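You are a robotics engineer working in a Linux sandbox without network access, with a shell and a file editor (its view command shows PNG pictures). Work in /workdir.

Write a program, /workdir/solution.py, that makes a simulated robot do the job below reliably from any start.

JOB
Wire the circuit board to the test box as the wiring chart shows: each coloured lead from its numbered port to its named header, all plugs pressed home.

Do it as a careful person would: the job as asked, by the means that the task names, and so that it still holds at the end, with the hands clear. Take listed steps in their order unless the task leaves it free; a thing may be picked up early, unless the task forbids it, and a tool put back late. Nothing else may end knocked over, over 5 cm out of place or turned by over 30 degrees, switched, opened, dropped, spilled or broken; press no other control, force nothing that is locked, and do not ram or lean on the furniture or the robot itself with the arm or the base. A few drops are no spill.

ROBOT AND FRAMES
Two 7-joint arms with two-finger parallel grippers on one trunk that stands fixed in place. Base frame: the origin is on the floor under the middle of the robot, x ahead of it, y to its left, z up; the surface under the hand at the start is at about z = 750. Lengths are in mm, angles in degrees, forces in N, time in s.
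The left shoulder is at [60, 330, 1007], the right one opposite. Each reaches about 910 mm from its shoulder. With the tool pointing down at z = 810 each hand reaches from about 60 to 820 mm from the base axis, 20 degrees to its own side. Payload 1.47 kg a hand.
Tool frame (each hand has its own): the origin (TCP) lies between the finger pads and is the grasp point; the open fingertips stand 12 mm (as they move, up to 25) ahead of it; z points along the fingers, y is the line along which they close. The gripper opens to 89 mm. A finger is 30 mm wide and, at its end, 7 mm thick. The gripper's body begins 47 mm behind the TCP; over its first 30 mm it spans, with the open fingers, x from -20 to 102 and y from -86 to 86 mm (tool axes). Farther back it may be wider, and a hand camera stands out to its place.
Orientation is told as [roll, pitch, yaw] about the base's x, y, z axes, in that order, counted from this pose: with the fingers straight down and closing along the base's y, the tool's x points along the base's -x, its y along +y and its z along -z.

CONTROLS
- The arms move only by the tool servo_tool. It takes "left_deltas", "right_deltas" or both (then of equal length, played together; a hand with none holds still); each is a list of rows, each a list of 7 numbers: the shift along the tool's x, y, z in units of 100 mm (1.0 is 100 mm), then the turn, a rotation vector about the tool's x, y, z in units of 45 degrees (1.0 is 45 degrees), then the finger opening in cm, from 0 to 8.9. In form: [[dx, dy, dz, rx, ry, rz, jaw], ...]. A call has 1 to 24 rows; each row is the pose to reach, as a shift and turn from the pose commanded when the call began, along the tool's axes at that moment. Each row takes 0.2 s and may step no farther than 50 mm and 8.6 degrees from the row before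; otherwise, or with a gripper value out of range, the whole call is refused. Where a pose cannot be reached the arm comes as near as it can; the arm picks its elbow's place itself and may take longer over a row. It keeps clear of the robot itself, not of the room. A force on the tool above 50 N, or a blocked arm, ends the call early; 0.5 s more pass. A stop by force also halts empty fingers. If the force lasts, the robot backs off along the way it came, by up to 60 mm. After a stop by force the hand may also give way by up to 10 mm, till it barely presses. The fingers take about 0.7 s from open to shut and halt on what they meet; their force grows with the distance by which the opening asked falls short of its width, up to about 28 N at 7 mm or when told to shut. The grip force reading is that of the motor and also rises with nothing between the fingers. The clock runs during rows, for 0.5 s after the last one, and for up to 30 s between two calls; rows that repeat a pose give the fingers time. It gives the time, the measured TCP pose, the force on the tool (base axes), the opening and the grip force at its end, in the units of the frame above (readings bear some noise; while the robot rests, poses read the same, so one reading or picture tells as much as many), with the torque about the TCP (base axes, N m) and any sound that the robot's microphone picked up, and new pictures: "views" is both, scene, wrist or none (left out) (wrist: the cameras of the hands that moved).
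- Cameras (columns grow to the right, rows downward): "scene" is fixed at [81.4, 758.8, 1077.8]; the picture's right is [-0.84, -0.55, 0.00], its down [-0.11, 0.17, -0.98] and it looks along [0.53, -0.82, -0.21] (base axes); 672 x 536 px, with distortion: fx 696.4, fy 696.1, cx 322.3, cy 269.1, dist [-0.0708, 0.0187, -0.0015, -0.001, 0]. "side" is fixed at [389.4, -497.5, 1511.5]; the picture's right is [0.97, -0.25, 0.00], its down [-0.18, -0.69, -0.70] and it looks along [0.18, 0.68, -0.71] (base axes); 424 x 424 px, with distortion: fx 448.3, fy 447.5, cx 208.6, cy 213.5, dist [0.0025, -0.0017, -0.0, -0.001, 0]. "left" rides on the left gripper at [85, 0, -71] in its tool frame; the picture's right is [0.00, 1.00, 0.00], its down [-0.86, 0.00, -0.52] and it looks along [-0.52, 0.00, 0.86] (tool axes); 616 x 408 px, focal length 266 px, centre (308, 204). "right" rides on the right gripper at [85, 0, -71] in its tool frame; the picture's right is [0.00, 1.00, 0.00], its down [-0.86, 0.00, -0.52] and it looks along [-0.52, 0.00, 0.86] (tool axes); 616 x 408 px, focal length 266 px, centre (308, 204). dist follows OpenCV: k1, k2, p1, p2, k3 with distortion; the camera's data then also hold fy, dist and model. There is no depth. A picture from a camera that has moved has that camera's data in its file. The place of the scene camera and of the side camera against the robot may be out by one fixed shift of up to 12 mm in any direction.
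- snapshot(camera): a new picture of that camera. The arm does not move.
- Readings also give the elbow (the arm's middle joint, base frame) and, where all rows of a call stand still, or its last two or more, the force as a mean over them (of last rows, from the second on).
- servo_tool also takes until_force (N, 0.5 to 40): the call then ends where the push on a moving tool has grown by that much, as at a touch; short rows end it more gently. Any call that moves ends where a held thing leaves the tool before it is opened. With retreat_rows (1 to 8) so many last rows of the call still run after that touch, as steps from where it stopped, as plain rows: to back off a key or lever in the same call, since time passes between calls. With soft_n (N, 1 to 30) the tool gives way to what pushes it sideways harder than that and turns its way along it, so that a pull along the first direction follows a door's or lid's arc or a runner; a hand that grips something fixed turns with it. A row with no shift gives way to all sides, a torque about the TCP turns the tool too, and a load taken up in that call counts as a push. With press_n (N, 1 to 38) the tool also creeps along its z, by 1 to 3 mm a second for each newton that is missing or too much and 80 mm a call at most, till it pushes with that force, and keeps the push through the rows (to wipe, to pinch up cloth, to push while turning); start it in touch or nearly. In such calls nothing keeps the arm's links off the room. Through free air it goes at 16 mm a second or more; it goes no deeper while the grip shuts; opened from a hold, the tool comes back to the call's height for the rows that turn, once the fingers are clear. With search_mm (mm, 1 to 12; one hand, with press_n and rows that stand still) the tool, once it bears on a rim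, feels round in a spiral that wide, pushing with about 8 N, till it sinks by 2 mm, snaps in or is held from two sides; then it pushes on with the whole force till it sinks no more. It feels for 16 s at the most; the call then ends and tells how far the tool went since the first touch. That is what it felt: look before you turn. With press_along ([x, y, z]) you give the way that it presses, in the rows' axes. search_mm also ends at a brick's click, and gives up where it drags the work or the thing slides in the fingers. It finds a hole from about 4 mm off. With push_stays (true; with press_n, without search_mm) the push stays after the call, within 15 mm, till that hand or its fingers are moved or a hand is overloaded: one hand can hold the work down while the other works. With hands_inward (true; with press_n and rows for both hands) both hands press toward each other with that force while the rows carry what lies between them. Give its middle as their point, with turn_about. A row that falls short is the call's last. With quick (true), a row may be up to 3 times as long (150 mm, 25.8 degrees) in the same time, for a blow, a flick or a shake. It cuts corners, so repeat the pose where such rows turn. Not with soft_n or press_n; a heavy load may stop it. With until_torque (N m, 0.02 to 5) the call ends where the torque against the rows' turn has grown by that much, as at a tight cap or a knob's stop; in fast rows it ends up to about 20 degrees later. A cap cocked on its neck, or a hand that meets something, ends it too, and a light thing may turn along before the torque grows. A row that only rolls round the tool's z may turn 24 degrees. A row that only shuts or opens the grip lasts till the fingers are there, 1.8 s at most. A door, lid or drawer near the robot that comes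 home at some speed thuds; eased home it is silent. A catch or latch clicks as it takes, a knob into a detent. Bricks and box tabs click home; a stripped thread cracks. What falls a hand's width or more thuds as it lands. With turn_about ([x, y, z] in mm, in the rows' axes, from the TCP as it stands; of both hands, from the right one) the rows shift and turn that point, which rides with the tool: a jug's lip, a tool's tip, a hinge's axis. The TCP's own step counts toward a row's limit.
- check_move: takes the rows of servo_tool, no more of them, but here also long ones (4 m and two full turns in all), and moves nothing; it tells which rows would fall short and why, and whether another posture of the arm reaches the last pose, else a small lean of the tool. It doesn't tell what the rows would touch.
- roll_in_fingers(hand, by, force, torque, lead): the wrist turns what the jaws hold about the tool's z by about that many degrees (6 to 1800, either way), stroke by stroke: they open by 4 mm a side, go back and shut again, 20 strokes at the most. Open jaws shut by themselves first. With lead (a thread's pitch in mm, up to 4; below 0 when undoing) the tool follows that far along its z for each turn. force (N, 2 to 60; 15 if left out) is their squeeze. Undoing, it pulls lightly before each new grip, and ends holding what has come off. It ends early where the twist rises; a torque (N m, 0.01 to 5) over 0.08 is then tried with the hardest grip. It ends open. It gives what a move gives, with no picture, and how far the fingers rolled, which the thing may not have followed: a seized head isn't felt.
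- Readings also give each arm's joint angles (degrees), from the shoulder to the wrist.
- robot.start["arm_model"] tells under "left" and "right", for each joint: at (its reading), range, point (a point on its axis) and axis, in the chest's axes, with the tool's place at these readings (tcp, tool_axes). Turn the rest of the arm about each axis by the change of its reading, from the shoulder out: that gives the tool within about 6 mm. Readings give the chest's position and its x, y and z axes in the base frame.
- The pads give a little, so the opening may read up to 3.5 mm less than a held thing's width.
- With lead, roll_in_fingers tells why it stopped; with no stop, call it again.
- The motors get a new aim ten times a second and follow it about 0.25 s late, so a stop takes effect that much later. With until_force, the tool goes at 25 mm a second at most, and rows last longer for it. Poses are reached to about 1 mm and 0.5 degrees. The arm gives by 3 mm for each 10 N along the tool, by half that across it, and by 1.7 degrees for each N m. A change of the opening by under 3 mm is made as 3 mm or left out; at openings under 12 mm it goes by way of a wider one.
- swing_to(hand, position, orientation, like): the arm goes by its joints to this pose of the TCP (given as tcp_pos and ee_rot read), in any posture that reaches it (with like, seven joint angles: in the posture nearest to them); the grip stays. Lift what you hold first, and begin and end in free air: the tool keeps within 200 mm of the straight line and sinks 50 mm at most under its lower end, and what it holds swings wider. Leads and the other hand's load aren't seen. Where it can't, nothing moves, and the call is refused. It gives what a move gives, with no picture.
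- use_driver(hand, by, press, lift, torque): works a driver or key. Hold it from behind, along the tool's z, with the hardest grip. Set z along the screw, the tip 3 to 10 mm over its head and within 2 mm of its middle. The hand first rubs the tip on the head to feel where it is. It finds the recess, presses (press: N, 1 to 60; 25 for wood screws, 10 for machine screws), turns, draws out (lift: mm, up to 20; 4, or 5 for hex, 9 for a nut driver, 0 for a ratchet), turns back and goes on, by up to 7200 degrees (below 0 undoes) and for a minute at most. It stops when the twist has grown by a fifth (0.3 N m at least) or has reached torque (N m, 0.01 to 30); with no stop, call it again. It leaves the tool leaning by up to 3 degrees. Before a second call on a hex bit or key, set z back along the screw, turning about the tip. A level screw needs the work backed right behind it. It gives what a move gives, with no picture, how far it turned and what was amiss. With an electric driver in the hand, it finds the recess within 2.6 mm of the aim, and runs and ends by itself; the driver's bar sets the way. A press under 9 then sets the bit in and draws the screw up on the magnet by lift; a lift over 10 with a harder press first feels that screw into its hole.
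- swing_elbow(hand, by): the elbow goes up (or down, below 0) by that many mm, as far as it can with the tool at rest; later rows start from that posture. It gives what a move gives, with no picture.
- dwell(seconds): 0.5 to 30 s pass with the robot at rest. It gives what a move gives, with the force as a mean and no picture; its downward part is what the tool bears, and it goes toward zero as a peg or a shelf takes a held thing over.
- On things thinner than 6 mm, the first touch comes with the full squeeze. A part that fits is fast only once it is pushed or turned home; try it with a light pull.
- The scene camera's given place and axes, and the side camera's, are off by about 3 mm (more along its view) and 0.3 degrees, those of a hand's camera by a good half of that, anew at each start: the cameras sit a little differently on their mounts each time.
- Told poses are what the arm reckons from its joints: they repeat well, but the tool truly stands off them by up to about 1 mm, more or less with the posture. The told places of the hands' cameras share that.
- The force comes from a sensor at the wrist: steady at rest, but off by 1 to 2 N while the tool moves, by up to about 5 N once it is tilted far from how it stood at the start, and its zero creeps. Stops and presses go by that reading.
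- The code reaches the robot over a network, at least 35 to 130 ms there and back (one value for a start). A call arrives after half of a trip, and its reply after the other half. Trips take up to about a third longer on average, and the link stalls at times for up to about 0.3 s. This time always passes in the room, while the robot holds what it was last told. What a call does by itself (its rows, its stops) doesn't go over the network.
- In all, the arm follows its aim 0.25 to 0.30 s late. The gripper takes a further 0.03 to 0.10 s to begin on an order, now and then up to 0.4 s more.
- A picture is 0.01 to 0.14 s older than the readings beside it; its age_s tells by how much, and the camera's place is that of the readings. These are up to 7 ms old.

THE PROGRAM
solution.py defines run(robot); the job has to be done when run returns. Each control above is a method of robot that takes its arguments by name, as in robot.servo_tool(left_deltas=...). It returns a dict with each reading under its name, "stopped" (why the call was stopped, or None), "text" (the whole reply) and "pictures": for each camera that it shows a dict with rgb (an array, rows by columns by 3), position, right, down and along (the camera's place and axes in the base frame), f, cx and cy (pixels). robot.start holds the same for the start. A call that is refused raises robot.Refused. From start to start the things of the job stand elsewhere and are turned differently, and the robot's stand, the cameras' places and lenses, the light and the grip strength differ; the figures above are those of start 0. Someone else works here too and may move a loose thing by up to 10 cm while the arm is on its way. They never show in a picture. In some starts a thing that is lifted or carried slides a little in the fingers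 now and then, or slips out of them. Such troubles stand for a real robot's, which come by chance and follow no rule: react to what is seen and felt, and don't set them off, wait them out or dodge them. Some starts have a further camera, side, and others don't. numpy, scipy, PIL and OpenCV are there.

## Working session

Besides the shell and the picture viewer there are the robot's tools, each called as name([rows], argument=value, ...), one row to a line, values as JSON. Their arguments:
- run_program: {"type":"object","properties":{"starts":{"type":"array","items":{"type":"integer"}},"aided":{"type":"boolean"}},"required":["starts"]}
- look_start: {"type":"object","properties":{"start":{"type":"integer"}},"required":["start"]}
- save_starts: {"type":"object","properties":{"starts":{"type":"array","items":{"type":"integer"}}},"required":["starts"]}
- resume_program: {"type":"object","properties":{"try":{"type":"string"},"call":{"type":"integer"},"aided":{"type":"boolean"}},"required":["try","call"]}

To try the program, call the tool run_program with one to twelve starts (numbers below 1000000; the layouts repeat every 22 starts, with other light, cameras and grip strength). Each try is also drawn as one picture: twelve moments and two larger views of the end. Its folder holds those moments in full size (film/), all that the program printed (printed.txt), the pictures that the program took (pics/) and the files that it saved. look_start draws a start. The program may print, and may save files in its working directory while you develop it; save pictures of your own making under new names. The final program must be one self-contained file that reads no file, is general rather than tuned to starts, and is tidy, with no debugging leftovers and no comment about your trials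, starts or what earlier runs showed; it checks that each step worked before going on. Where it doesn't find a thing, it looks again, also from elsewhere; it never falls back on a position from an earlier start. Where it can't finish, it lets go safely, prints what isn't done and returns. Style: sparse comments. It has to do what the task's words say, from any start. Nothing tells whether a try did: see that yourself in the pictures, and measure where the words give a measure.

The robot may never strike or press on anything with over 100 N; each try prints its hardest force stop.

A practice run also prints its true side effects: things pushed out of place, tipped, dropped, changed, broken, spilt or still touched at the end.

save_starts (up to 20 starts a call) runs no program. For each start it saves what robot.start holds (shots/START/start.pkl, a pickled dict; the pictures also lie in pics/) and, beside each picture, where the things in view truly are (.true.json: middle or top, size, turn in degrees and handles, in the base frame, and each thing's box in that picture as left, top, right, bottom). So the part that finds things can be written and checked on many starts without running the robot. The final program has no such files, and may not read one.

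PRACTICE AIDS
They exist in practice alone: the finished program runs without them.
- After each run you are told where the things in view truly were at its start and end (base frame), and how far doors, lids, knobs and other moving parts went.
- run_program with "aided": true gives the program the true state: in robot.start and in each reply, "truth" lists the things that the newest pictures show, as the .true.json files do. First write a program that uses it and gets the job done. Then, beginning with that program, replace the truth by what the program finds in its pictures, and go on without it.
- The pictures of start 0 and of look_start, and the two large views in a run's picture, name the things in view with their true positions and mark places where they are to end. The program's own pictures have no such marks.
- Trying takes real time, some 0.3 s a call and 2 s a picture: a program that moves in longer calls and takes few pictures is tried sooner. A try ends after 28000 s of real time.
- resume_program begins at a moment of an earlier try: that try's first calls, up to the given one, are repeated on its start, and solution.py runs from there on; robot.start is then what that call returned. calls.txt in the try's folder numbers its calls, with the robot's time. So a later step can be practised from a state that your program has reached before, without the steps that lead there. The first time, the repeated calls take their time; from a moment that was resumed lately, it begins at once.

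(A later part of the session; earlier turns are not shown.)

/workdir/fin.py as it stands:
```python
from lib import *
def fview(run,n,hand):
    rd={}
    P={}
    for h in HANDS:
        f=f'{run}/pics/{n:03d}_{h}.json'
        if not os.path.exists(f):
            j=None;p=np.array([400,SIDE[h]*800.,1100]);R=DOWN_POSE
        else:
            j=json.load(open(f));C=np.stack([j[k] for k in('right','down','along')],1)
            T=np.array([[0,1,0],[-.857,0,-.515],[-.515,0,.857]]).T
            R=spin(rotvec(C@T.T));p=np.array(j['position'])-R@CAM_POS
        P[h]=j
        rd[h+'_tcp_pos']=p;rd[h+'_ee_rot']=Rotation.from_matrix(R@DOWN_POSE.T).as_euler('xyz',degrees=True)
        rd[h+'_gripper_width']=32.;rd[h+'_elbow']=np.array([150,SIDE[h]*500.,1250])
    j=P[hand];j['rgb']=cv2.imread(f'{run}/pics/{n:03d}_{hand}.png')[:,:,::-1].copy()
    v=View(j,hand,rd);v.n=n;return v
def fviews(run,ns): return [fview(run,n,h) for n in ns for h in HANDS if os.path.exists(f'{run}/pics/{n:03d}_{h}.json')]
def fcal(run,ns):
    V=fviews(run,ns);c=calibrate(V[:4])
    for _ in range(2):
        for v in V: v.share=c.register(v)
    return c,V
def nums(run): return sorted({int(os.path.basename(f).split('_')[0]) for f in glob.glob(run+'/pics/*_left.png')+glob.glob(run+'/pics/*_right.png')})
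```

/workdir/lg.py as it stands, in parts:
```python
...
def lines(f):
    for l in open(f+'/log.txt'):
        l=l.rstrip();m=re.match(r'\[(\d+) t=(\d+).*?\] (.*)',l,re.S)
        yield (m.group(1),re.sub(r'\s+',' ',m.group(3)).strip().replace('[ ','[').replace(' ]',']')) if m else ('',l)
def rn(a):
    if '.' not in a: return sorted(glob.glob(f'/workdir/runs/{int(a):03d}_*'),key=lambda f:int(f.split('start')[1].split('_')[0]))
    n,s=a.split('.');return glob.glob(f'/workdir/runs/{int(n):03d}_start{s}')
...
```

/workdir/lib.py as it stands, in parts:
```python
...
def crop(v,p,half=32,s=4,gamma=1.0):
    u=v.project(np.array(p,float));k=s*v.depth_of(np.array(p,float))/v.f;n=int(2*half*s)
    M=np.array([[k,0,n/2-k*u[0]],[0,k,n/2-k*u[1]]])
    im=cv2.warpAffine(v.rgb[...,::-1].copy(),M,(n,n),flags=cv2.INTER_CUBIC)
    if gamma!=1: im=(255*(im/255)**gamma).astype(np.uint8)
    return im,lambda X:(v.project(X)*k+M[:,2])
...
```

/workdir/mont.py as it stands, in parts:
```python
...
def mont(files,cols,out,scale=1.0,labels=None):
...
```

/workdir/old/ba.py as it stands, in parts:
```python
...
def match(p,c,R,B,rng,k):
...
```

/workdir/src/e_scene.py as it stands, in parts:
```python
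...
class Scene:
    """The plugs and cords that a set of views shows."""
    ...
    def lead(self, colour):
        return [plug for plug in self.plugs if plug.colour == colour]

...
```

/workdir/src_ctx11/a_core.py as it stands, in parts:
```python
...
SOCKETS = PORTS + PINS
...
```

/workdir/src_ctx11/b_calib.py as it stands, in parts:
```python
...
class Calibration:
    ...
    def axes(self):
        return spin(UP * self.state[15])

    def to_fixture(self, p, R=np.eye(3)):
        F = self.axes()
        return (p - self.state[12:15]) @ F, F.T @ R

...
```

View /workdir/v/a.png

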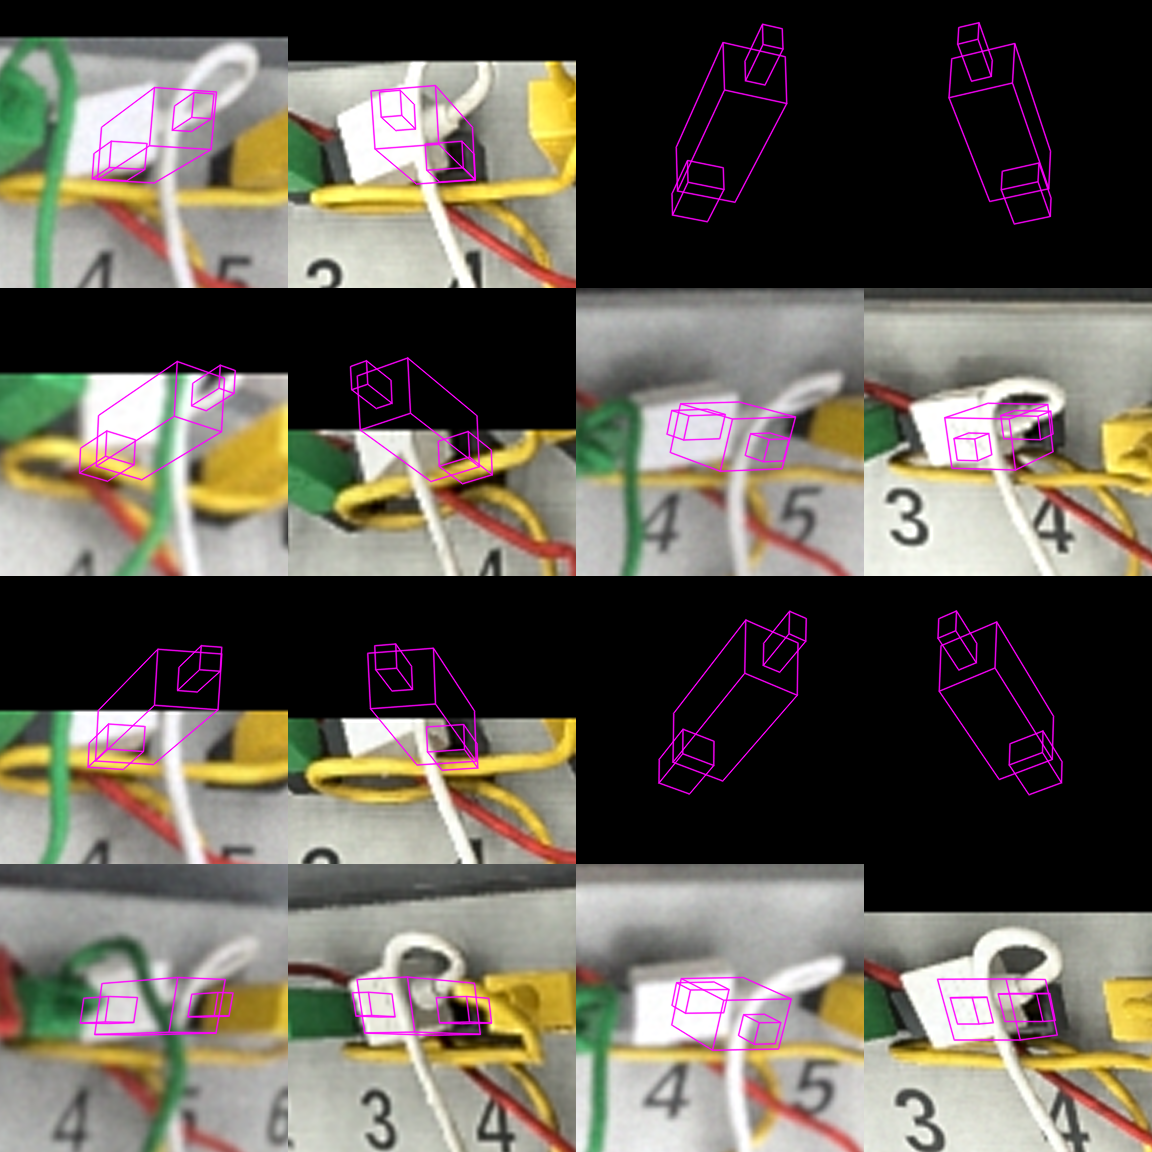

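```bash
cd /workdir && export OMP_NUM_THREADS=1 OPENBLAS_NUM_THREADS=1 && cat > u2.py <<'E'
from fin import *
run='runs/024_start115';out=[]
for ns in([914,915,916,917],[922,923,924,925],[926,927,928,929],[932,933,934,935]):
    c,V=fcal(run,ns);print([round(v.share,2) for v in V])
    sc=Scene(V,SOCKETS[1:],set(SOCKETS[1:]));print([(p.socket and p.socket.name,p.pos,p.axes[:,2],p.fit,p.doubt) for p in sc.lead(0)],len(sc.cords[0]))
    print('truth',c.to_fixture(np.array([644,86,767.]))[0])
for v in V[:8]:
    im,f=crop(v,c.to_fixture(np.array([644,86,767.]))[0],80,2,1.0);out.append(im)
mont(out,4,'v/b.png')
E
time python u2.py; sed -n 480,500p src/f_plan.py; grep -n "class Setbacks" -A40 src/f_plan.py;  sed -n 1,60p src/e_scene.py | grep -n "def " ; cat src/d_colour.py | sed -n 1,169p
```

```text
[np.float64(0.75), np.float64(0.74), np.float64(0.87), np.float64(0.79), np.float64(0.55), np.float64(0.52), np.float64(0.67), np.float64(0.6)]
[('FAN', array([12. , 78. , 37.6]), array([-0., -0., -1.]), 0.0, np.float64(1.6648116674403053)), (None, array([ 81.21, 165.2 ,  16.4 ]), array([-0.38,  0.9 ,  0.22]), np.float64(0.8614534594639626), np.float64(0.8865526852236302))] 93
truth [ 81.7  168.17  16.94]
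[np.float64(0.72), np.float64(0.7), np.float64(0.86), np.float64(0.81), np.float64(0.73), np.float64(0.66), np.float64(0.65), np.float64(0.6)]
[('FAN', array([12. , 78. , 37.6]), array([-0., -0., -1.]), 0.0, np.float64(-0.44813185277668627)), (None, array([ 81.42, 165.27,  16.45]), array([-0.39,  0.9 ,  0.22]), np.float64(0.8588616071365626), np.float64(0.8831068475135306))] 93
truth [ 79.86 166.77  16.87]
[np.float64(0.77), np.float64(0.67), np.float64(0.88), np.float64(0.81), np.float64(0.64), np.float64(0.48), np.float64(0.67), np.float64(0.67)]
[('FAN', array([12. , 78. , 37.6]), array([-0., -0., -1.]), 0.0, np.float64(1.8416064912389167)), (None, array([ 81.28, 165.22,  16.61]), array([-0.39,  0.9 ,  0.22]), np.float64(0.8750124607097811), np.float64(0.8855379143353223))] 83
truth [ 79.31 167.05  17.06]
[np.float64(0.72), np.float64(0.66), np.float64(0.88), np.float64(0.82), np.float64(0.73), np.float64(0.62), np.float64(0.65), np.float64(0.57)]
[('FAN', array([12. , 78. , 37.6]), array([-0., -0., -1.]), 0.0, np.float64(-0.4784990199933158)), (None, array([ 81.53, 165.28,  16.51]), array([-0.39,  0.89,  0.21]), np.float64(0.8640069943795566), np.float64(0.8786415674346887))] 94
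truth [ 80.73 167.19  16.97]
                + (np.array(leans)[:, 1] / 30) ** 2 + 0.6 * (1 - np.abs(R[:, :, 1] @ plug.axes[:, 1])))
        cost += self.setbacks.cost(Firming, plug, p, R)
        costs = np.array([cost + self.reach_cost(hand, p, R) for hand in HANDS])
        h, k = np.unravel_index(costs.argmin(), costs.shape)
        return Firming(costs[h, k], HANDS[h], plug, (p[k], R[k])) if np.isfinite(costs[h, k]) else None

    def laying(self, hand, plug, grip):
        """The tool pose that lays a held plug on free ground, its nose away from its cord's other end."""
        anchor, here = self.anchor(plug), self.rig.pose(hand)
        places, cost = OPEN_GROUND
        others = [cord for c, cord in enumerate(self.scene.cords) if c != plug.colour]
        others += [other.solid()[::150] for other in self.scene.plugs if other is not plug]
        crowd = cKDTree(np.concatenate(others)[:, :2]).query_ball_point(places[:, :2], 45, return_length=True)
        stretch = norm(places - anchor)
        cost = (cost + np.sqrt(crowd) * 0.7 + norm(places - here[0]) / 200
                + ramp((60 - norm(places - plug.pos)) / 20) * 3
                + np.maximum(stretch - 255, 0) / (10 if self.is_tied(plug) else 60) + np.maximum(170 - stretch, 0) / 60
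                + ramp(norm(places - LANES[plug.colour]) / 150) * 2 * self.is_tied(plug))
        R = np.array([tool_pose(yaw) @ turn(EY, pitch) for yaw in range(0, 360, 20) for pitch in (-40, -20, 0, 20, 40)])
        offset, axes = chain((np.zeros(3), R), inverse(grip.single()))
        hull = carried(np.concatenate([corners(box) for box in plug_boxes(plug.colour)]), (offset, axes))
626:class Setbacks:
627-    """Steps that have seated nothing, so that others are preferred."""
628-
629-    def __init__(self):
630-        self.steps = []
631-
632-    def forget(self, colour):
633-        self.steps = [step for step in self.steps if step.plug.colour != colour]
634-
635-    def like(self, kind, plug):
636-        return [step for step in self.steps if isinstance(step, kind) and step.plug.colour == plug.colour]
637-
638-    def tries(self, plug):
639-        return len(self.like(Pick, plug))
640-
641-    def cost(self, kind, plug, p, R):
642-        cost = np.zeros(len(p))
643-        for step in self.like(kind, plug):
644-            same = norm(step.plug.pos - plug.pos) < 12
645-            alike = (norm(p - step.pose[0]) < 9) & (np.abs(R[:, :, 1] @ step.pose[1][:, 1]) > 0.9)
646-            cost += 0.8 + same * 1.2 + 2.5 * alike
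647-        return cost
1:def carve(views, low, high, cell=2.0):
47:def bench_heights():
GROUNDS = ('none', 'table', 'chart', *dict.fromkeys(PART_KINDS))
NOTHING, UNSURE, HIDDEN = 6, 7, 8


def pixel_rays(view):
    rows, cols = view.rgb.shape[:2]
    u, v = np.meshgrid((np.arange(cols) - view.centre[0]) / view.f, (np.arange(rows) - view.centre[1]) / view.f)
    return np.stack([u, v, np.ones_like(u)], -1).astype(np.float32) @ view.axes.T.astype(np.float32)


def draw_box(view, rays, depth, box, pose=(np.zeros(3), np.eye(3))):
    """Put a box into a depth picture; gives the part of the picture that it may touch and where it shows there."""
    uv = view.project(carried(corners(box), pose))
    (u0, v0), (u1, v1) = np.clip([uv.min(0), uv.max(0) + 2], 0, depth.shape[::-1]).astype(int)
    window = np.s_[v0:v1, u0:u1]
    eye = (view.pos - pose[0]) @ pose[1]
    slabs = np.float32(box - eye)[:, None, None] / (rays[window] @ np.float32(pose[1]) + 1e-9)
    near, far = slabs.min(0).max(-1), slabs.max(0).min(-1)
    hit = (near < far) & (near > 0) & (near < depth[window])
    depth[window][hit] = near[hit]
    return window, hit


def render_fixture(view):
    """Per pixel: the depth of the bare fixture, and which of GROUNDS is there."""
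    rays = pixel_rays(view) + np.float32(1e-9)
    depth = np.where(rays[..., 2] < 0, -view.pos[2] / rays[..., 2], 1e4).astype(np.float32)
    x, y = (view.pos[k] + rays[..., k] * depth for k in (0, 1))
    ground = ((x > TABLE_EDGE + 2) & (x < 300) & (y > -380) & (y < 420)).astype(np.uint8)
    depth[ground == 0] = 1e4
    face = np.array([1, 0, -CHART_LEAN])
    reach = (CHART_FOOT - view.pos @ face) / (rays @ face)
    y, z = (view.pos[k] + rays[..., k] * reach for k in (1, 2))
    hit = (reach > 0) & (z > 0) & (np.abs(y) < 250)
    ground[hit], depth[hit] = GROUNDS.index('chart'), reach[hit]
    for kind, box in zip(PART_KINDS, PART_BOXES):
        window, hit = draw_box(view, rays, depth, box)
        ground[window][hit] = GROUNDS.index(kind)
    return depth, ground


def balance(view):
    """Brightness relative to the bench, and chroma (red against green, yellow against blue) relative to its grey."""
    rgb = view.rgb.astype(np.float32) + 4
    bench = rgb[np.isin(view.ground, (GROUNDS.index('table'), GROUNDS.index('plate'))) & ~view.hidden][::7]
    bench = bench if len(bench) > 200 else rgb[~view.hidden][::7]
    tint = bench / bench.mean(1, keepdims=True)
    grey = np.median(tint, 0)
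    for limit in (0.06, 0.03):
        off = norm(tint - grey)
        grey = np.median(tint[off <= max(limit, np.percentile(off, 20))], 0)
    rgb /= grey * np.median(bench.mean(1))
    light = rgb @ np.float32([0.3, 0.59, 0.11])
    soft = cv2.GaussianBlur(rgb, (0, 0), 0.6)
    chroma = soft @ np.float32([[0.87, 0.5], [-0.87, 0.5], [0, -1]])
    return light, chroma / (cv2.GaussianBlur(light, (0, 0), 1.2)[..., None] + 0.25)


HUES = np.radians([-110, 32, 164, 58, 77, 56])
VIVID = np.array([0.6, 0.76, 0.42, 0.045, 0.6, 0.64])


def grow(mask, pixels):
    disc = cv2.getStructuringElement(cv2.MORPH_ELLIPSE, (2 * pixels + 1,) * 2)
    return cv2.dilate(mask.astype(np.uint8), disc) > 0


def classify(view):
    """Give each pixel a lead's colour, NOTHING, UNSURE or HIDDEN, and the share of it that this colour covers."""
    if view.labels is not None:
        return
    view.depth, view.ground = render_fixture(view)
    view.hidden = view.robot_mask() > 0
    view.light, chroma = balance(view)
    on = {kind: view.ground == k for k, kind in enumerate(GROUNDS)}
    strength = norm(chroma)
    hue = np.arctan2(chroma[..., 1], chroma[..., 0])
    off = np.abs(wrap(hue[..., None] - HUES.astype(np.float32)))
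    off[..., WHITE] = np.inf
    nearest = off.argmin(-1)
    cover = strength / VIVID[nearest]
    dark_blue = (nearest == 0) & (on['board'] | on['none'] | on['chart'])
    cover[dark_blue] = cover[dark_blue] * 1.15 - 0.15
    coloured = (cover > 0.27) & (view.light > 0.2)
    count, patches = cv2.connectedComponents(grow(coloured, 1).astype(np.uint8))
    on_bench = np.bincount(patches[~grow(on['none'], 5)], minlength=count)[patches] > 0
    labels = np.where(coloured, np.where(on_bench & (off.min(-1) < 0.4), nearest, UNSURE), NOTHING).astype(np.uint8)

    warmth = chroma @ np.float32([math.cos(HUES[WHITE]), math.sin(HUES[WHITE])])
    plain = (on['table'] | on['plate']) & (strength < 0.02) & ~view.hidden
    blur = [cv2.GaussianBlur(cv2.resize(x.astype(np.float32), None, fx=0.25, fy=0.25, interpolation=cv2.INTER_AREA),
                             (0, 0), 2) for x in (view.light * plain, plain)]
    around = cv2.resize((blur[0] + 0.01) / (blur[1] + 0.01), view.light.shape[::-1])
    brighter = view.light / around - 1
    white = np.where(on['table'] | on['plate'],
                     np.minimum(warmth / VIVID[WHITE] + np.clip(brighter, 0, 0.4) * 1.6, (brighter + 0.4) * 4),
                     np.minimum(warmth / VIVID[WHITE] + 0.15, (view.light - 0.55) * 2.5))
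    burnt = view.rgb.max(2) > 247
    white[burnt] = np.maximum(white[burnt], np.where(on['board'][burnt], 0.5, 0.9))
    halo = grow(coloured, 2) | grow(strength > 0.3, 3)
    pale = grow(on['box'] | on['header'] | on['chart'] | on['can'] | on['label'], 2) | on['none']
    pale &= ~cv2.erode((on['port'] | on['holder']).astype(np.uint8), np.ones((3, 3))).astype(bool)
    is_white = ~coloured & (white > 0.42)
    labels[is_white] = np.where((pale | halo)[is_white], UNSURE, WHITE)
    cover = np.where(coloured, cover, white)
    labels[view.hidden] = HIDDEN
    labels[[0, -1]] = labels[:, [0, -1]] = HIDDEN
    view.labels, view.cover = labels, np.clip(cover, 0, 1).astype(np.float16)
    view.pale = (pale & (view.light > 0.6)) | (halo & ~coloured & (view.light > 0.8))
    view.bare = ~coloured


def hangs_on(views):
    """Whether one colour shows close up beside the fingers in all these views of one hand."""
    found = []
    for view in views:
        classify(view)
        p, R, opening = view.grippers[view.hand]
        pads = np.zeros(view.labels.shape, np.uint8)
        for box in gripper_boxes(opening)[:2]:
            cv2.fillConvexPoly(pads, cv2.convexHull(view.project(carried(corners(box), (p, R))).astype(np.int32)), 1)
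        beside = grow(pads, 16)
        found.append([(beside & ~grow(view.labels != colour, 2)).sum() for colour in range(6)])
    return len(views) >= 3 and np.min(found, 0).max() > (42 if len(views) > 3 else 150)


def evidence(view, colour):
    """Per pixel +1 where this colour shows, -1 where it doesn't, 0 where it may be hidden."""
    own = view.labels == colour
    value = np.where(own, np.clip(view.cover * 3.0 - 1.5, -1, 1), -0.15).astype(np.float32)
    if colour == WHITE:
        value[view.labels == NOTHING] = -1
        value[view.pale & ~own] = 0
    else:
        value[view.bare] = -1
        value[view.labels == WHITE] = -0.5
    value[view.labels == HIDDEN] = 0
    return value


def lying_layers(view, colour):
    """Evidence, brightness, depth, bareness, the picture, and where edges may be taken."""
    if colour not in view.evidence:
        view.evidence[colour] = evidence(view, colour).astype(np.float16)
    clear = np.isin(view.labels, (colour, NOTHING, UNSURE, WHITE))
    return view.evidence[colour], view.light, view.depth, view.bare & ~view.hidden, view.rgb, clear


def held_layers(holder, view, colour):
    """The same for a plug in the shade of the fingers, which hide it only where they stand before it."""
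    p, R, opening = view.grippers[holder]
    rays, depth = pixel_rays(view), view.depth.copy()
    for box in gripper_boxes(opening)[:8]:
        draw_box(view, rays, depth, box + [[-0.5, -0.1, -0.5], [0.5, 0.1, 0.5]], (p, R))
    fingers = depth < view.depth
    hidden = view.hidden & ~grow(fingers, 6)
    light, chroma = balance(view)
    vivid = norm(chroma) * (light + 0.25) / (light + 0.08)
    hue = np.arctan2(chroma[..., 1], chroma[..., 0])
    matches = np.abs(wrap(hue - HUES[colour])) < (0.25 if COLOURS[colour] in ('red', 'orange') else 0.4)
    bare = vivid < 0.36
    if colour == WHITE:
        value = np.clip((light - 0.36) * 6, -1, np.where(grow(~fingers, 2), 0.1, 1)) - ramp((vivid - 0.14) * 12) * 2
        value = np.where(bare, np.maximum(value, -1), -0.15)
    else:
        value = np.where(matches, np.clip(vivid / VIVID[colour] * 2.5 - 1.3, -1, 1), np.where(bare, -1, -0.15))
    rims = grow(fingers, 1) & grow(~fingers, 1)
    clear = (bare | matches) & ~rims & ~hidden
    return value * ~hidden, light, depth + 3 * ~fingers - 2.5, bare & ~hidden, view.rgb, clear
real	0m21.469s
user	0m21.237s
sys	0m0.203s
```

View /workdir/v/b.png

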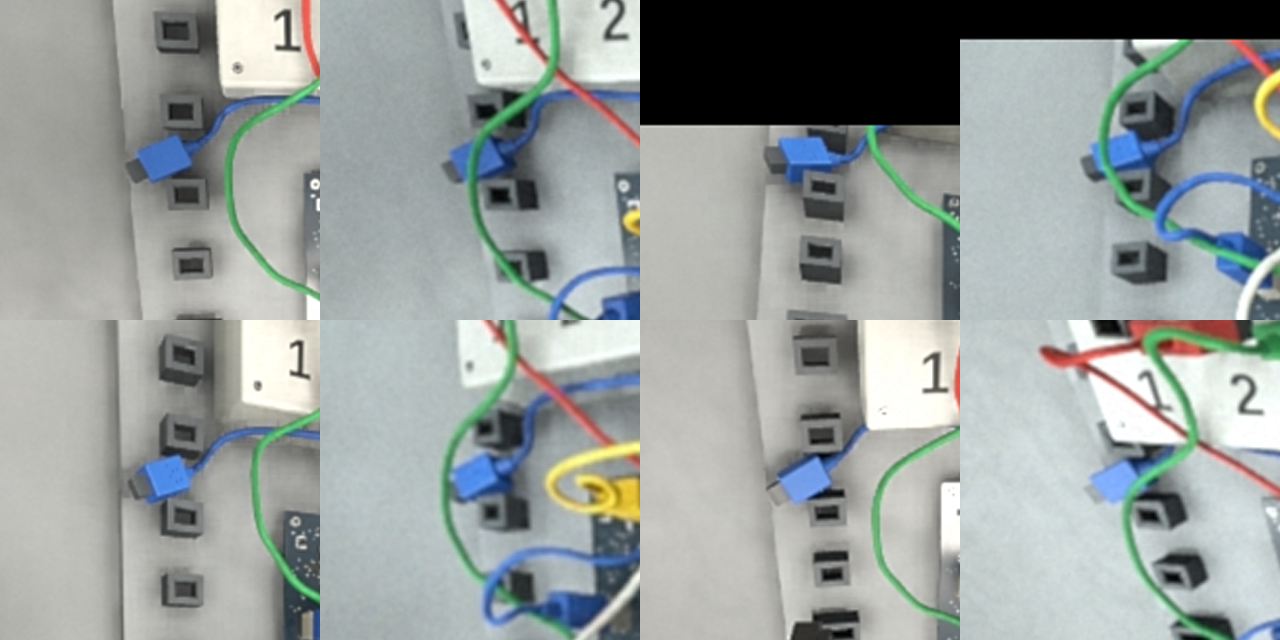

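```bash
cd /workdir && export OMP_NUM_THREADS=1 OPENBLAS_NUM_THREADS=1 && sed -n 60,120p lib.py; sed -n 1,222p src/f_plan.py; grep -n "def reach_cost" -B2 -A32 src/c_rig.py; cat > u3.py <<'E'
import lg,re,sys,numpy as np,collections
for b in ('19','21','23'):
  for run in lg.rn(b):
    for n,l in lg.lines(run):
        m=re.match(r'seated\? (.*) \[(.*)\] (\S+) (\S+)',l)
        if m and -0.2<float(m[4])<0.36: print(run[-11:],n,m[1],m[2],m[3],m[4])
E
python u3.py | tee u3.txt | wc -l; grep -v FAN u3.txt | head -70
```

```text
    return im
def show_plug(V,P,half=26,s=3.5,n=8,ev=False,gamma=1.0):
    out=[]
    for v in V[:n]:
        im,f=crop(v,P.pos,half,s,gamma)
        if ev:
            w=View.__new__(View);w.__dict__.update(v.__dict__);w.rgb=np.repeat((evidence(v,P.colour)*127+128).astype(np.uint8)[...,None],3,2);im=crop(w,P.pos,half,s)[0]
        out.append(draw_plug(im,f,P,eye=v.pos))
    return out+[out[0]*0]*(n-len(out))
def log(*a):
    if VERB[0]: print(*a)
def keep(*a): pass
VERB=[0]
PAL=np.array([[255,80,0],[0,0,255],[0,200,0],[255,255,255],[0,255,255],[0,140,255],[40,40,40],[130,60,130],[0,0,0]],np.uint8)
def top_map(plugs,cords,s=1.3):
    f=lambda X:np.stack([(340-X[...,1])*s,(260-X[...,0])*s],-1)
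    im=np.full((int(440*s),int(680*s),3),70,np.uint8)
    for b in PART_BOXES: cv2.rectangle(im,tuple(f(b[0]).astype(int)),tuple(f(b[1]).astype(int)),(130,130,130),1)
    P=np.concatenate([np.c_[c,np.full(len(c),k)] for k,c in enumerate(cords)])
    for p in P[np.argsort(P[:,2])]: cv2.circle(im,tuple(f(p[:3]).round().astype(int)),1+int(p[2]/45),PAL[int(p[3])].tolist(),-1)
    for p in plugs: draw_plug(im,f,p,PAL[p.colour].tolist())
    return im
def scene_of(plugs,cords):
    S=Scene.__new__(Scene);S.cords=cords;S.plugs=[Plug(**p) for p in plugs]
    for p in S.plugs: p.socket=next((s for s in SOCKETS if s.name==p.socket),None)
    return S
def first_scene(i): return scene_of(*pickle.load(open(f'/workdir/v/scene{i}.pkl','rb')))
class FakeRobot:
    def __init__(self,start): self.start=start
def fake_rig(run,state,reading=None):
    rig=Rig(FakeRobot(calls(run)[0][3]));rig.calibration.state=state.copy()
    if reading: rig.reading=reading
    return rig
def first_planner(i):
    run=survey_run(i);d=kept(run,'survey')[0][2]
    return Planner(fake_rig(run,d['state']),first_scene(i),Setbacks())
def tell(k):
    g=k.grip;return f"{k.cost:.1f} {k.hand[0]} {k.way} w{g.width[0]:.0f} o{k.opening:.0f} a{g.area[0]:.0f} r{g.rear[0]:.0f} f{g.front[0]:.0f} ang{g.angle()[0]:.0f} tilt{between(k.pose[1][:,2],-UP):.0f}"
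def R_(run): return glob.glob(f'/workdir/runs/{run}')[0] if not os.path.isdir(run) else run
def rn(a):
    n,s=a.split('.');return f'/workdir/runs/{int(n):03d}_start{s}'
def item(run,tag,n): return [k[2] for k in kept(run,tag) if k[1]<=n][-1]
def true_plug(run,n,colour,near,state):
    c=Calibration();c.state=state
    T=[t for k,_,_,r in calls(run) if k==n for t in r.get('truth',[]) if t['name']==COLOURS[colour]+' plug']
    T=[(c.to_fixture(np.array(t['centre'],float))[0],t) for t in T]
    return min(T,key=lambda t:norm(t[0]-near)) if T else None

exec(open('/workdir/spy.py').read().split('def describe')[1].split('def keep')[0].join(['def describe','']))
TIP, PAD = 24.9, 15.0
HALF_TURN = np.diag([-1.0, -1.0, 1.0])
CORD_LENGTH, CORD_REACH = 340.0, 275.0
PAD_OUTLINE = np.array([[x, 0, z] for x in np.arange(-PAD, PAD + 1, 2) for z in (TIP, TIP - 60)]
                       + [[x, 0, TIP - back] for x in (-PAD, PAD) for back in np.arange(2, 60, 2)])


class Grips:
    """Poses of the shut tool in a plug's frame, with the pad area on the body and the length left free at each end."""

    def __init__(self, colour, pos, axes):
        self.colour, self.pos, self.axes = colour, np.reshape(pos, (-1, 3)), np.reshape(axes, (-1, 3, 3))
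        wide = np.abs(self.axes[:, 1, 1]) > 0.707
        self.width = np.where(wide, WIDTH[colour], THICK)
        side, half = np.where(wide[:, None], EX, EY), np.where(wide, THICK, WIDTH[colour])[:, None] / 2
        batches = [[a[k:k + 300] for a in (self.pos, self.axes, side, half)] for k in range(0, len(self), 300)]
        self.area, self.rear, self.front = np.concatenate([self.contact(*batch) for batch in batches], 1)

    @staticmethod
    def contact(pos, axes, side, half):
        u, v = (a.ravel() for a in np.meshgrid(np.linspace(-1, 1, 13)[1::2], np.linspace(-1, 1, 23)[1::2]))
        local = (side[:, None] * (half * u)[..., None] + UP * BODY * v[:, None] - pos[:, None]) @ axes
        covered = ramp((PAD - np.abs(local[..., 0])) / 2 + 0.5) * ramp((TIP - local[..., 2]) / 2 + 0.5)
        outline = carried(PAD_OUTLINE, (pos, axes))
        near = np.abs((outline * side[:, None]).sum(-1)) < half + 8
        return (covered.mean(1) * 4 * half[:, 0] * BODY, np.where(near, outline[..., 2], 99).min(1) + BODY,
                BODY - np.where(near, outline[..., 2], -99).max(1))

    @property
    def pose(self):
        return self.pos, self.axes

    def __len__(self):
        return len(self.pos)

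    def __getitem__(self, index):
        part = copy.copy(self)
        index = np.atleast_1d(index)
        for name in ('pos', 'axes', 'width', 'area', 'rear', 'front'):
            setattr(part, name, getattr(self, name)[index])
        return part

    def both_ways(self):
        """Each grip twice, the second time with the camera on the other side."""
        part = self[np.repeat(np.arange(len(self)), 2)]
        part.axes[1::2] = part.axes[1::2] @ HALF_TURN
        return part

    def single(self):
        return self.pos[0], self.axes[0]

    def angle(self):
        return between(self.axes[:, :, 2], UP)


@functools.cache
def grip_table(colour, axis):
    """All useful grips that close along this axis of a plug, and the number of each one's direction."""
    y = np.eye(3)[axis]
    direction, shift, depth = (a.ravel() for a in np.meshgrid(np.arange(36), np.arange(-24, 25, 2),
                                                              np.arange(-6, 12.1, 1.5)))
    axes = spin(y * np.radians(direction * 10)[:, None]) @ frame(y, UP)
    pos = axes[:, :, 0] * shift[:, None] + axes[:, :, 2] * (depth - TIP)[:, None]
    grips = Grips(colour, pos, axes)
    return grips[grips.area >= 45], direction[grips.area >= 45]


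@functools.cache
def finger_cloud(width, opening):
    """The space that the fingertips sweep while they close."""
    ys = np.linspace(width / 2 + 1, opening / 2 + 7, 4)
    end = [[x, y, TIP] for x in np.linspace(-PAD, PAD, 7) for y in ys]
    sides = [[x, y, TIP - back] for x in (-PAD, 0, PAD) for y in ys[[0, -1]] for back in (5, 10, 17, 26, 36)]
    backing = [[x, ys[-1] + 6, TIP - back] for x in (-8, 8) for back in (10, 20, 32)]
    points = np.array(end + sides + backing)
    return np.concatenate([points, points * [1, -1, 1]])


@functools.cache
def hand_cloud(opening):
    points = np.concatenate([skin(box, 16) for box in gripper_boxes(opening)[4:]])
    return points[points[:, 2] > -200]


def finger_cost(terrain, pose, width, opening):
    room = terrain.room(carried(finger_cloud(width, opening), pose), (1, 2, 3))
    return np.where(room[:, 0] < 0.9, np.inf, (room[:, 1:] < 0.9) @ [1.0, 0.5] + ramp(1.8 - room[:, 0]) * 0.4)


def cords_within(cords, pose, opening):
    """How many cord points the hand behind the pads would have to push aside."""
    boxes = gripper_boxes(opening)[4:]
    boxes = np.array([[boxes[:4, 0].min(0), boxes[:4, 1].max(0)], *boxes[4:8]]) + [[-4], [4]]
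    local = carried(cords[::2], inverse(pose))[..., None, :]
    return ((local > boxes[:, 0]) & (local < boxes[:, 1])).all(-1).any(-1).sum(-1) * 2


def hand_cost(terrain, cords, pose, opening):
    room = terrain.room(carried(hand_cloud(opening), pose), (4,))[:, 0]
    return np.where(room < 5, np.inf, ramp((20 - room) / 15) + np.sqrt(cords_within(cords, pose, opening)) * 0.15)


def tangle_cost(cords, foreign, plug, pose, width, opening):
    """The cost of cords under the fingers, between pad and plug, or caught between the fingers."""
    local = carried(cords, inverse(pose))
    x, y, z = np.abs(local[..., 0]), np.abs(local[..., 1]), local[..., 2]
    swept = ramp((PAD + 2.8 - x) / 2) * ramp((TIP + 2.6 - z) / 2.5) * (z > -45)
    under = ramp((y - opening / 2 + 2.2) / 1.5) * ramp((opening / 2 + 9.5 - y) / 2)
    beside = ramp((y - width / 2 + 1.5) / 1.5) * ramp((opening / 2 + 0.5 - y) / 1.5)
    touching = ramp((12 - plug.distance(cords)) / 5)
    topples = ~foreign * ramp((TIP + 4 - z) / 10) * ramp(plug.axes[2, 2] ** 2 * 2 - 0.6)
    cost = swept * (under * (0.15 + 0.25 * touching + 0.7 * topples) + beside * (0.1 + 0.9 * touching)
                    + (y < width / 2) * foreign * 0.25)
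    pinched = np.minimum((swept * beside * touching * ~foreign).sum(-1), 3)
    return (cost * foreign).sum(-1) + 2 * np.sqrt(1 + (cost * ~foreign).sum(-1)) - 2 + pinched


def least_of_each(cost, groups):
    order = np.argsort(cost)
    order = order[np.isfinite(cost[order])]
    return order[np.unique(groups[order], return_index=True)[1]]


def trace(cord, start):
    """Per cord point: how far along from start it lies, how much of that is unseen, and its direction (or zero)."""
    points = np.concatenate([[start], cord])
    gaps = norm(points[:, None] - points)
    before = csgraph.dijkstra(gaps ** 2, indices=0, return_predecessors=True)[1]
    steps = np.zeros_like(gaps)
    steps[before[1:], np.arange(1, len(points))] = gaps[before[1:], np.arange(1, len(points))]
    along = csgraph.dijkstra(steps, indices=0)[1:] * 0.92
    unseen = csgraph.dijkstra(np.maximum(steps - 12, steps / 1000), indices=0)[1:]
    tangents = np.zeros_like(cord)
    for k, near in enumerate(gaps[1:, 1:] < 10):
        if near.sum() >= 4:
            centred = cord[near] - cord[near].mean(0)
            spread, axes = np.linalg.eigh(centred.T @ centred)
            if spread[2] > 4 * spread[1]:
                tangents[k] = axes[:, 2] * (1 if centred @ axes[:, 2] @ along[near] > 0 else -1)
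    return along, unseen, tangents


def open_ground():
    """Places on the bench, each with a cost for what rises round it and for nearness to the table's edge."""
    places = lattice([[-75, -315, 0], [150, 315, 0]], 15)[::2]
    around = GROUND.at(places[:, None] + lattice([[-48, -48, 0], [48, 48, 0]], 8)[::2], 3)
    places[:, 2] = GROUND.at(places, 3)
    rough = np.sqrt(np.abs(around - places[:, 2:]).mean(1))
    edge = ramp((-45 - places[:, 0]) / 45) + ramp((places[:, 0] - 110) / 60) + ramp((np.abs(places[:, 1]) - 285) / 50)
    return places, rough * 1.5 + edge


def level_rolls(plug):
    """Per closing axis: no roll, and the roll by which closing fingers would turn a plug that lies on its edge."""
    a, b, c = plug.axes[2]
    rolls = np.degrees(np.arctan([-a / (b + 1e-9), b / (a + 1e-9)]))
    on_edge = [(axis, roll) for axis, roll in enumerate(rolls) if 14 < abs(roll) < 50 and abs(c) < 0.7]
    return [(0, 0.0), (1, 0.0)] + on_edge


OPEN_GROUND = open_ground()
APPROACHES = [(0, 0)] + [(25, yaw) for yaw in range(0, 360, 60)] + [(45, yaw) for yaw in (135, 180, 225)]


@dataclass
class Seat:
    cost: float
    plug: Plug = None


@dataclass
class Pick:
    cost: float
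    hand: str
    plug: Plug
    grip: Grips
    opening: float
    way: str
    roll: float

    def pose_at(self, pos, axes):
        return chain((pos, axes @ turn(UP, self.roll)), self.grip.single())

    @property
    def pose(self):
        return self.pose_at(*self.plug.pose)


@dataclass
class Tug:
    cost: float
    hand: str
    plug: Plug
    grip: Grips
    pose: tuple


@dataclass
class Firming:
    cost: float
    hand: str
    plug: Plug
    pose: tuple


@dataclass
class Handover:
    cost: float
    grip: Grips
    plug: tuple
    entry: np.ndarray


class Planner:
    """Chooses grips, handovers and sockets for one scene."""
    TAKE_OPENING, CORD_OPENING, FIRM_OPENING = 50, 18, 22

    def __init__(self, rig, scene, setbacks):
        self.rig, self.scene, self.setbacks = rig, scene, setbacks
        self.sites, self.ready, self.lifted = {}, {}, set()

    def free_sockets(self, colour):
92-        return q, miss
93-
94:    def reach_cost(self, hand, p, R):
95-        """Zero for comfortable poses, infinite for those out of reach or with the arm low over the bench."""
96-        arm = self.arms[hand]
97-        q, miss = self.natural(hand, *self.calibration.to_base(p, R))
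98-        room = np.degrees(np.minimum(q - arm.low, arm.high - q)).min(1)
99-        joints = arm.forward(q)[2]
100-        stretch, elbow = norm(joints[:, 5] - arm.points[0]), joints[:, 3, 2] - arm.points[0, 2]
101-        clear = headroom(p, R, self.calibration.to_fixture(joints)[0])
102-        cost = np.maximum(0, 1 - room / 35) * 4 + np.maximum(0, stretch - 600) / 10 + ramp((90 - clear) / 35) * 2
103-        cost += ramp((25 - np.degrees(q[:, 5])) / 25) * 3 + ramp((130 - elbow) / 60) * 3
104-        return np.where((miss < 1) & (room > 12) & (stretch < 640) & (q[:, 5] > 0) & (clear > 55), cost, np.inf)
105-
106-    def reaches(self, hand, *poses):
107-        return np.isfinite(self.reach_cost(hand, *map(np.array, zip(*poses)))).all()
108-
109-    def within_reach(self, hand, pose, most=634):
110-        """The pose, drawn towards the shoulder until the elbow stays bent."""
111-        arm, (p, R) = self.arms[hand], self.calibration.to_base(*pose)
112-        for _ in range(4):
113-            q, miss = self.natural(hand, p, R)
114-            inward = arm.points[0] - arm.forward(q)[2][0, 5]
115-            if norm(inward) > most:
116-                p = p + unit(inward * [1, 1, 0]) * min(norm(inward) + miss[0] - most + 2, 30)
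117-        return self.calibration.to_fixture(p, R)
118-
119-    def spheres(self, hand, path):
120-        """Per pose, the middles of spheres that cover the hand and forearm."""
121-        p, R = map(np.array, zip(*path))
122-        arm = self.arms[hand]
123-        joints = self.calibration.to_fixture(arm.forward(self.natural(hand, *self.calibration.to_base(p, R))[0])[2])[0]
124-        forearm = np.linspace(joints[:, 5], joints[:, 3], 5, axis=1)
125-        return np.concatenate([carried(HAND_SPHERES[:, :3], (p, R)), forearm], 1)
126-
86
019_start68 432 CPU 0.2 2.5 0.2 6.64 0.32
019_start70 792 USB -0.2 -0.5 -0.1 3.01 0.17
019_start70 843 USB -0.2 -0.6 -0.1 4.1 0.15
019_start70 891 USB -0.1 -0.7 0.1 3.55 0.14
019_start76 156 SERIAL -0.3 0.3 -0.3 2.57 0.29
019_start76 169 SERIAL -0.5 0.1 0. 1.5 -0.04
019_start76 207 SERIAL -0.2 0.1 -0.2 0.88 0.23
019_start76 234 SERIAL -0.5 0.2 0. 1.05 0.02
019_start76 284 SERIAL -0.4 0. -0.1 0.78 0.28
019_start76 829 port 3 0.2 0.6 -0.3 1.6 0.34
021_start84 194 SERIAL -0.4 0.3 0.2 1.4 0.17
021_start84 231 SERIAL -0.3 0.4 -0.3 1.09 0.04
021_start89 784 port 3 0.2 -1.1 -0.6 12.04 0.24
021_start89 853 port 4 -0.1 -0.1 -0.5 1.59 0.27
023_start95 641 USB 0. -2.1 2.2 8.9 0.34
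023_start95 673 USB -0. -2.1 0.8 8.01 -0.07
023_start95 699 USB 0.1 -2.4 1.7 13.01 0.04
023_start95 715 USB 0.1 -1.9 1.8 4.17 -0.07
023_start95 735 USB -0.1 -2.4 1.4 14.65 0.07
023_start95 751 USB 0.1 -1.7 1.7 6.12 -0.11
023_start95 767 USB 0.3 -1.8 1.9 11.55 0.01
023_start95 785 USB -0. -1.9 1.1 9.95 -0.07
023_start95 801 USB 0.4 -2.3 1.5 15.75 0.01
023_start95 814 USB -0.1 -1.5 1.4 5.7 -0.13
```

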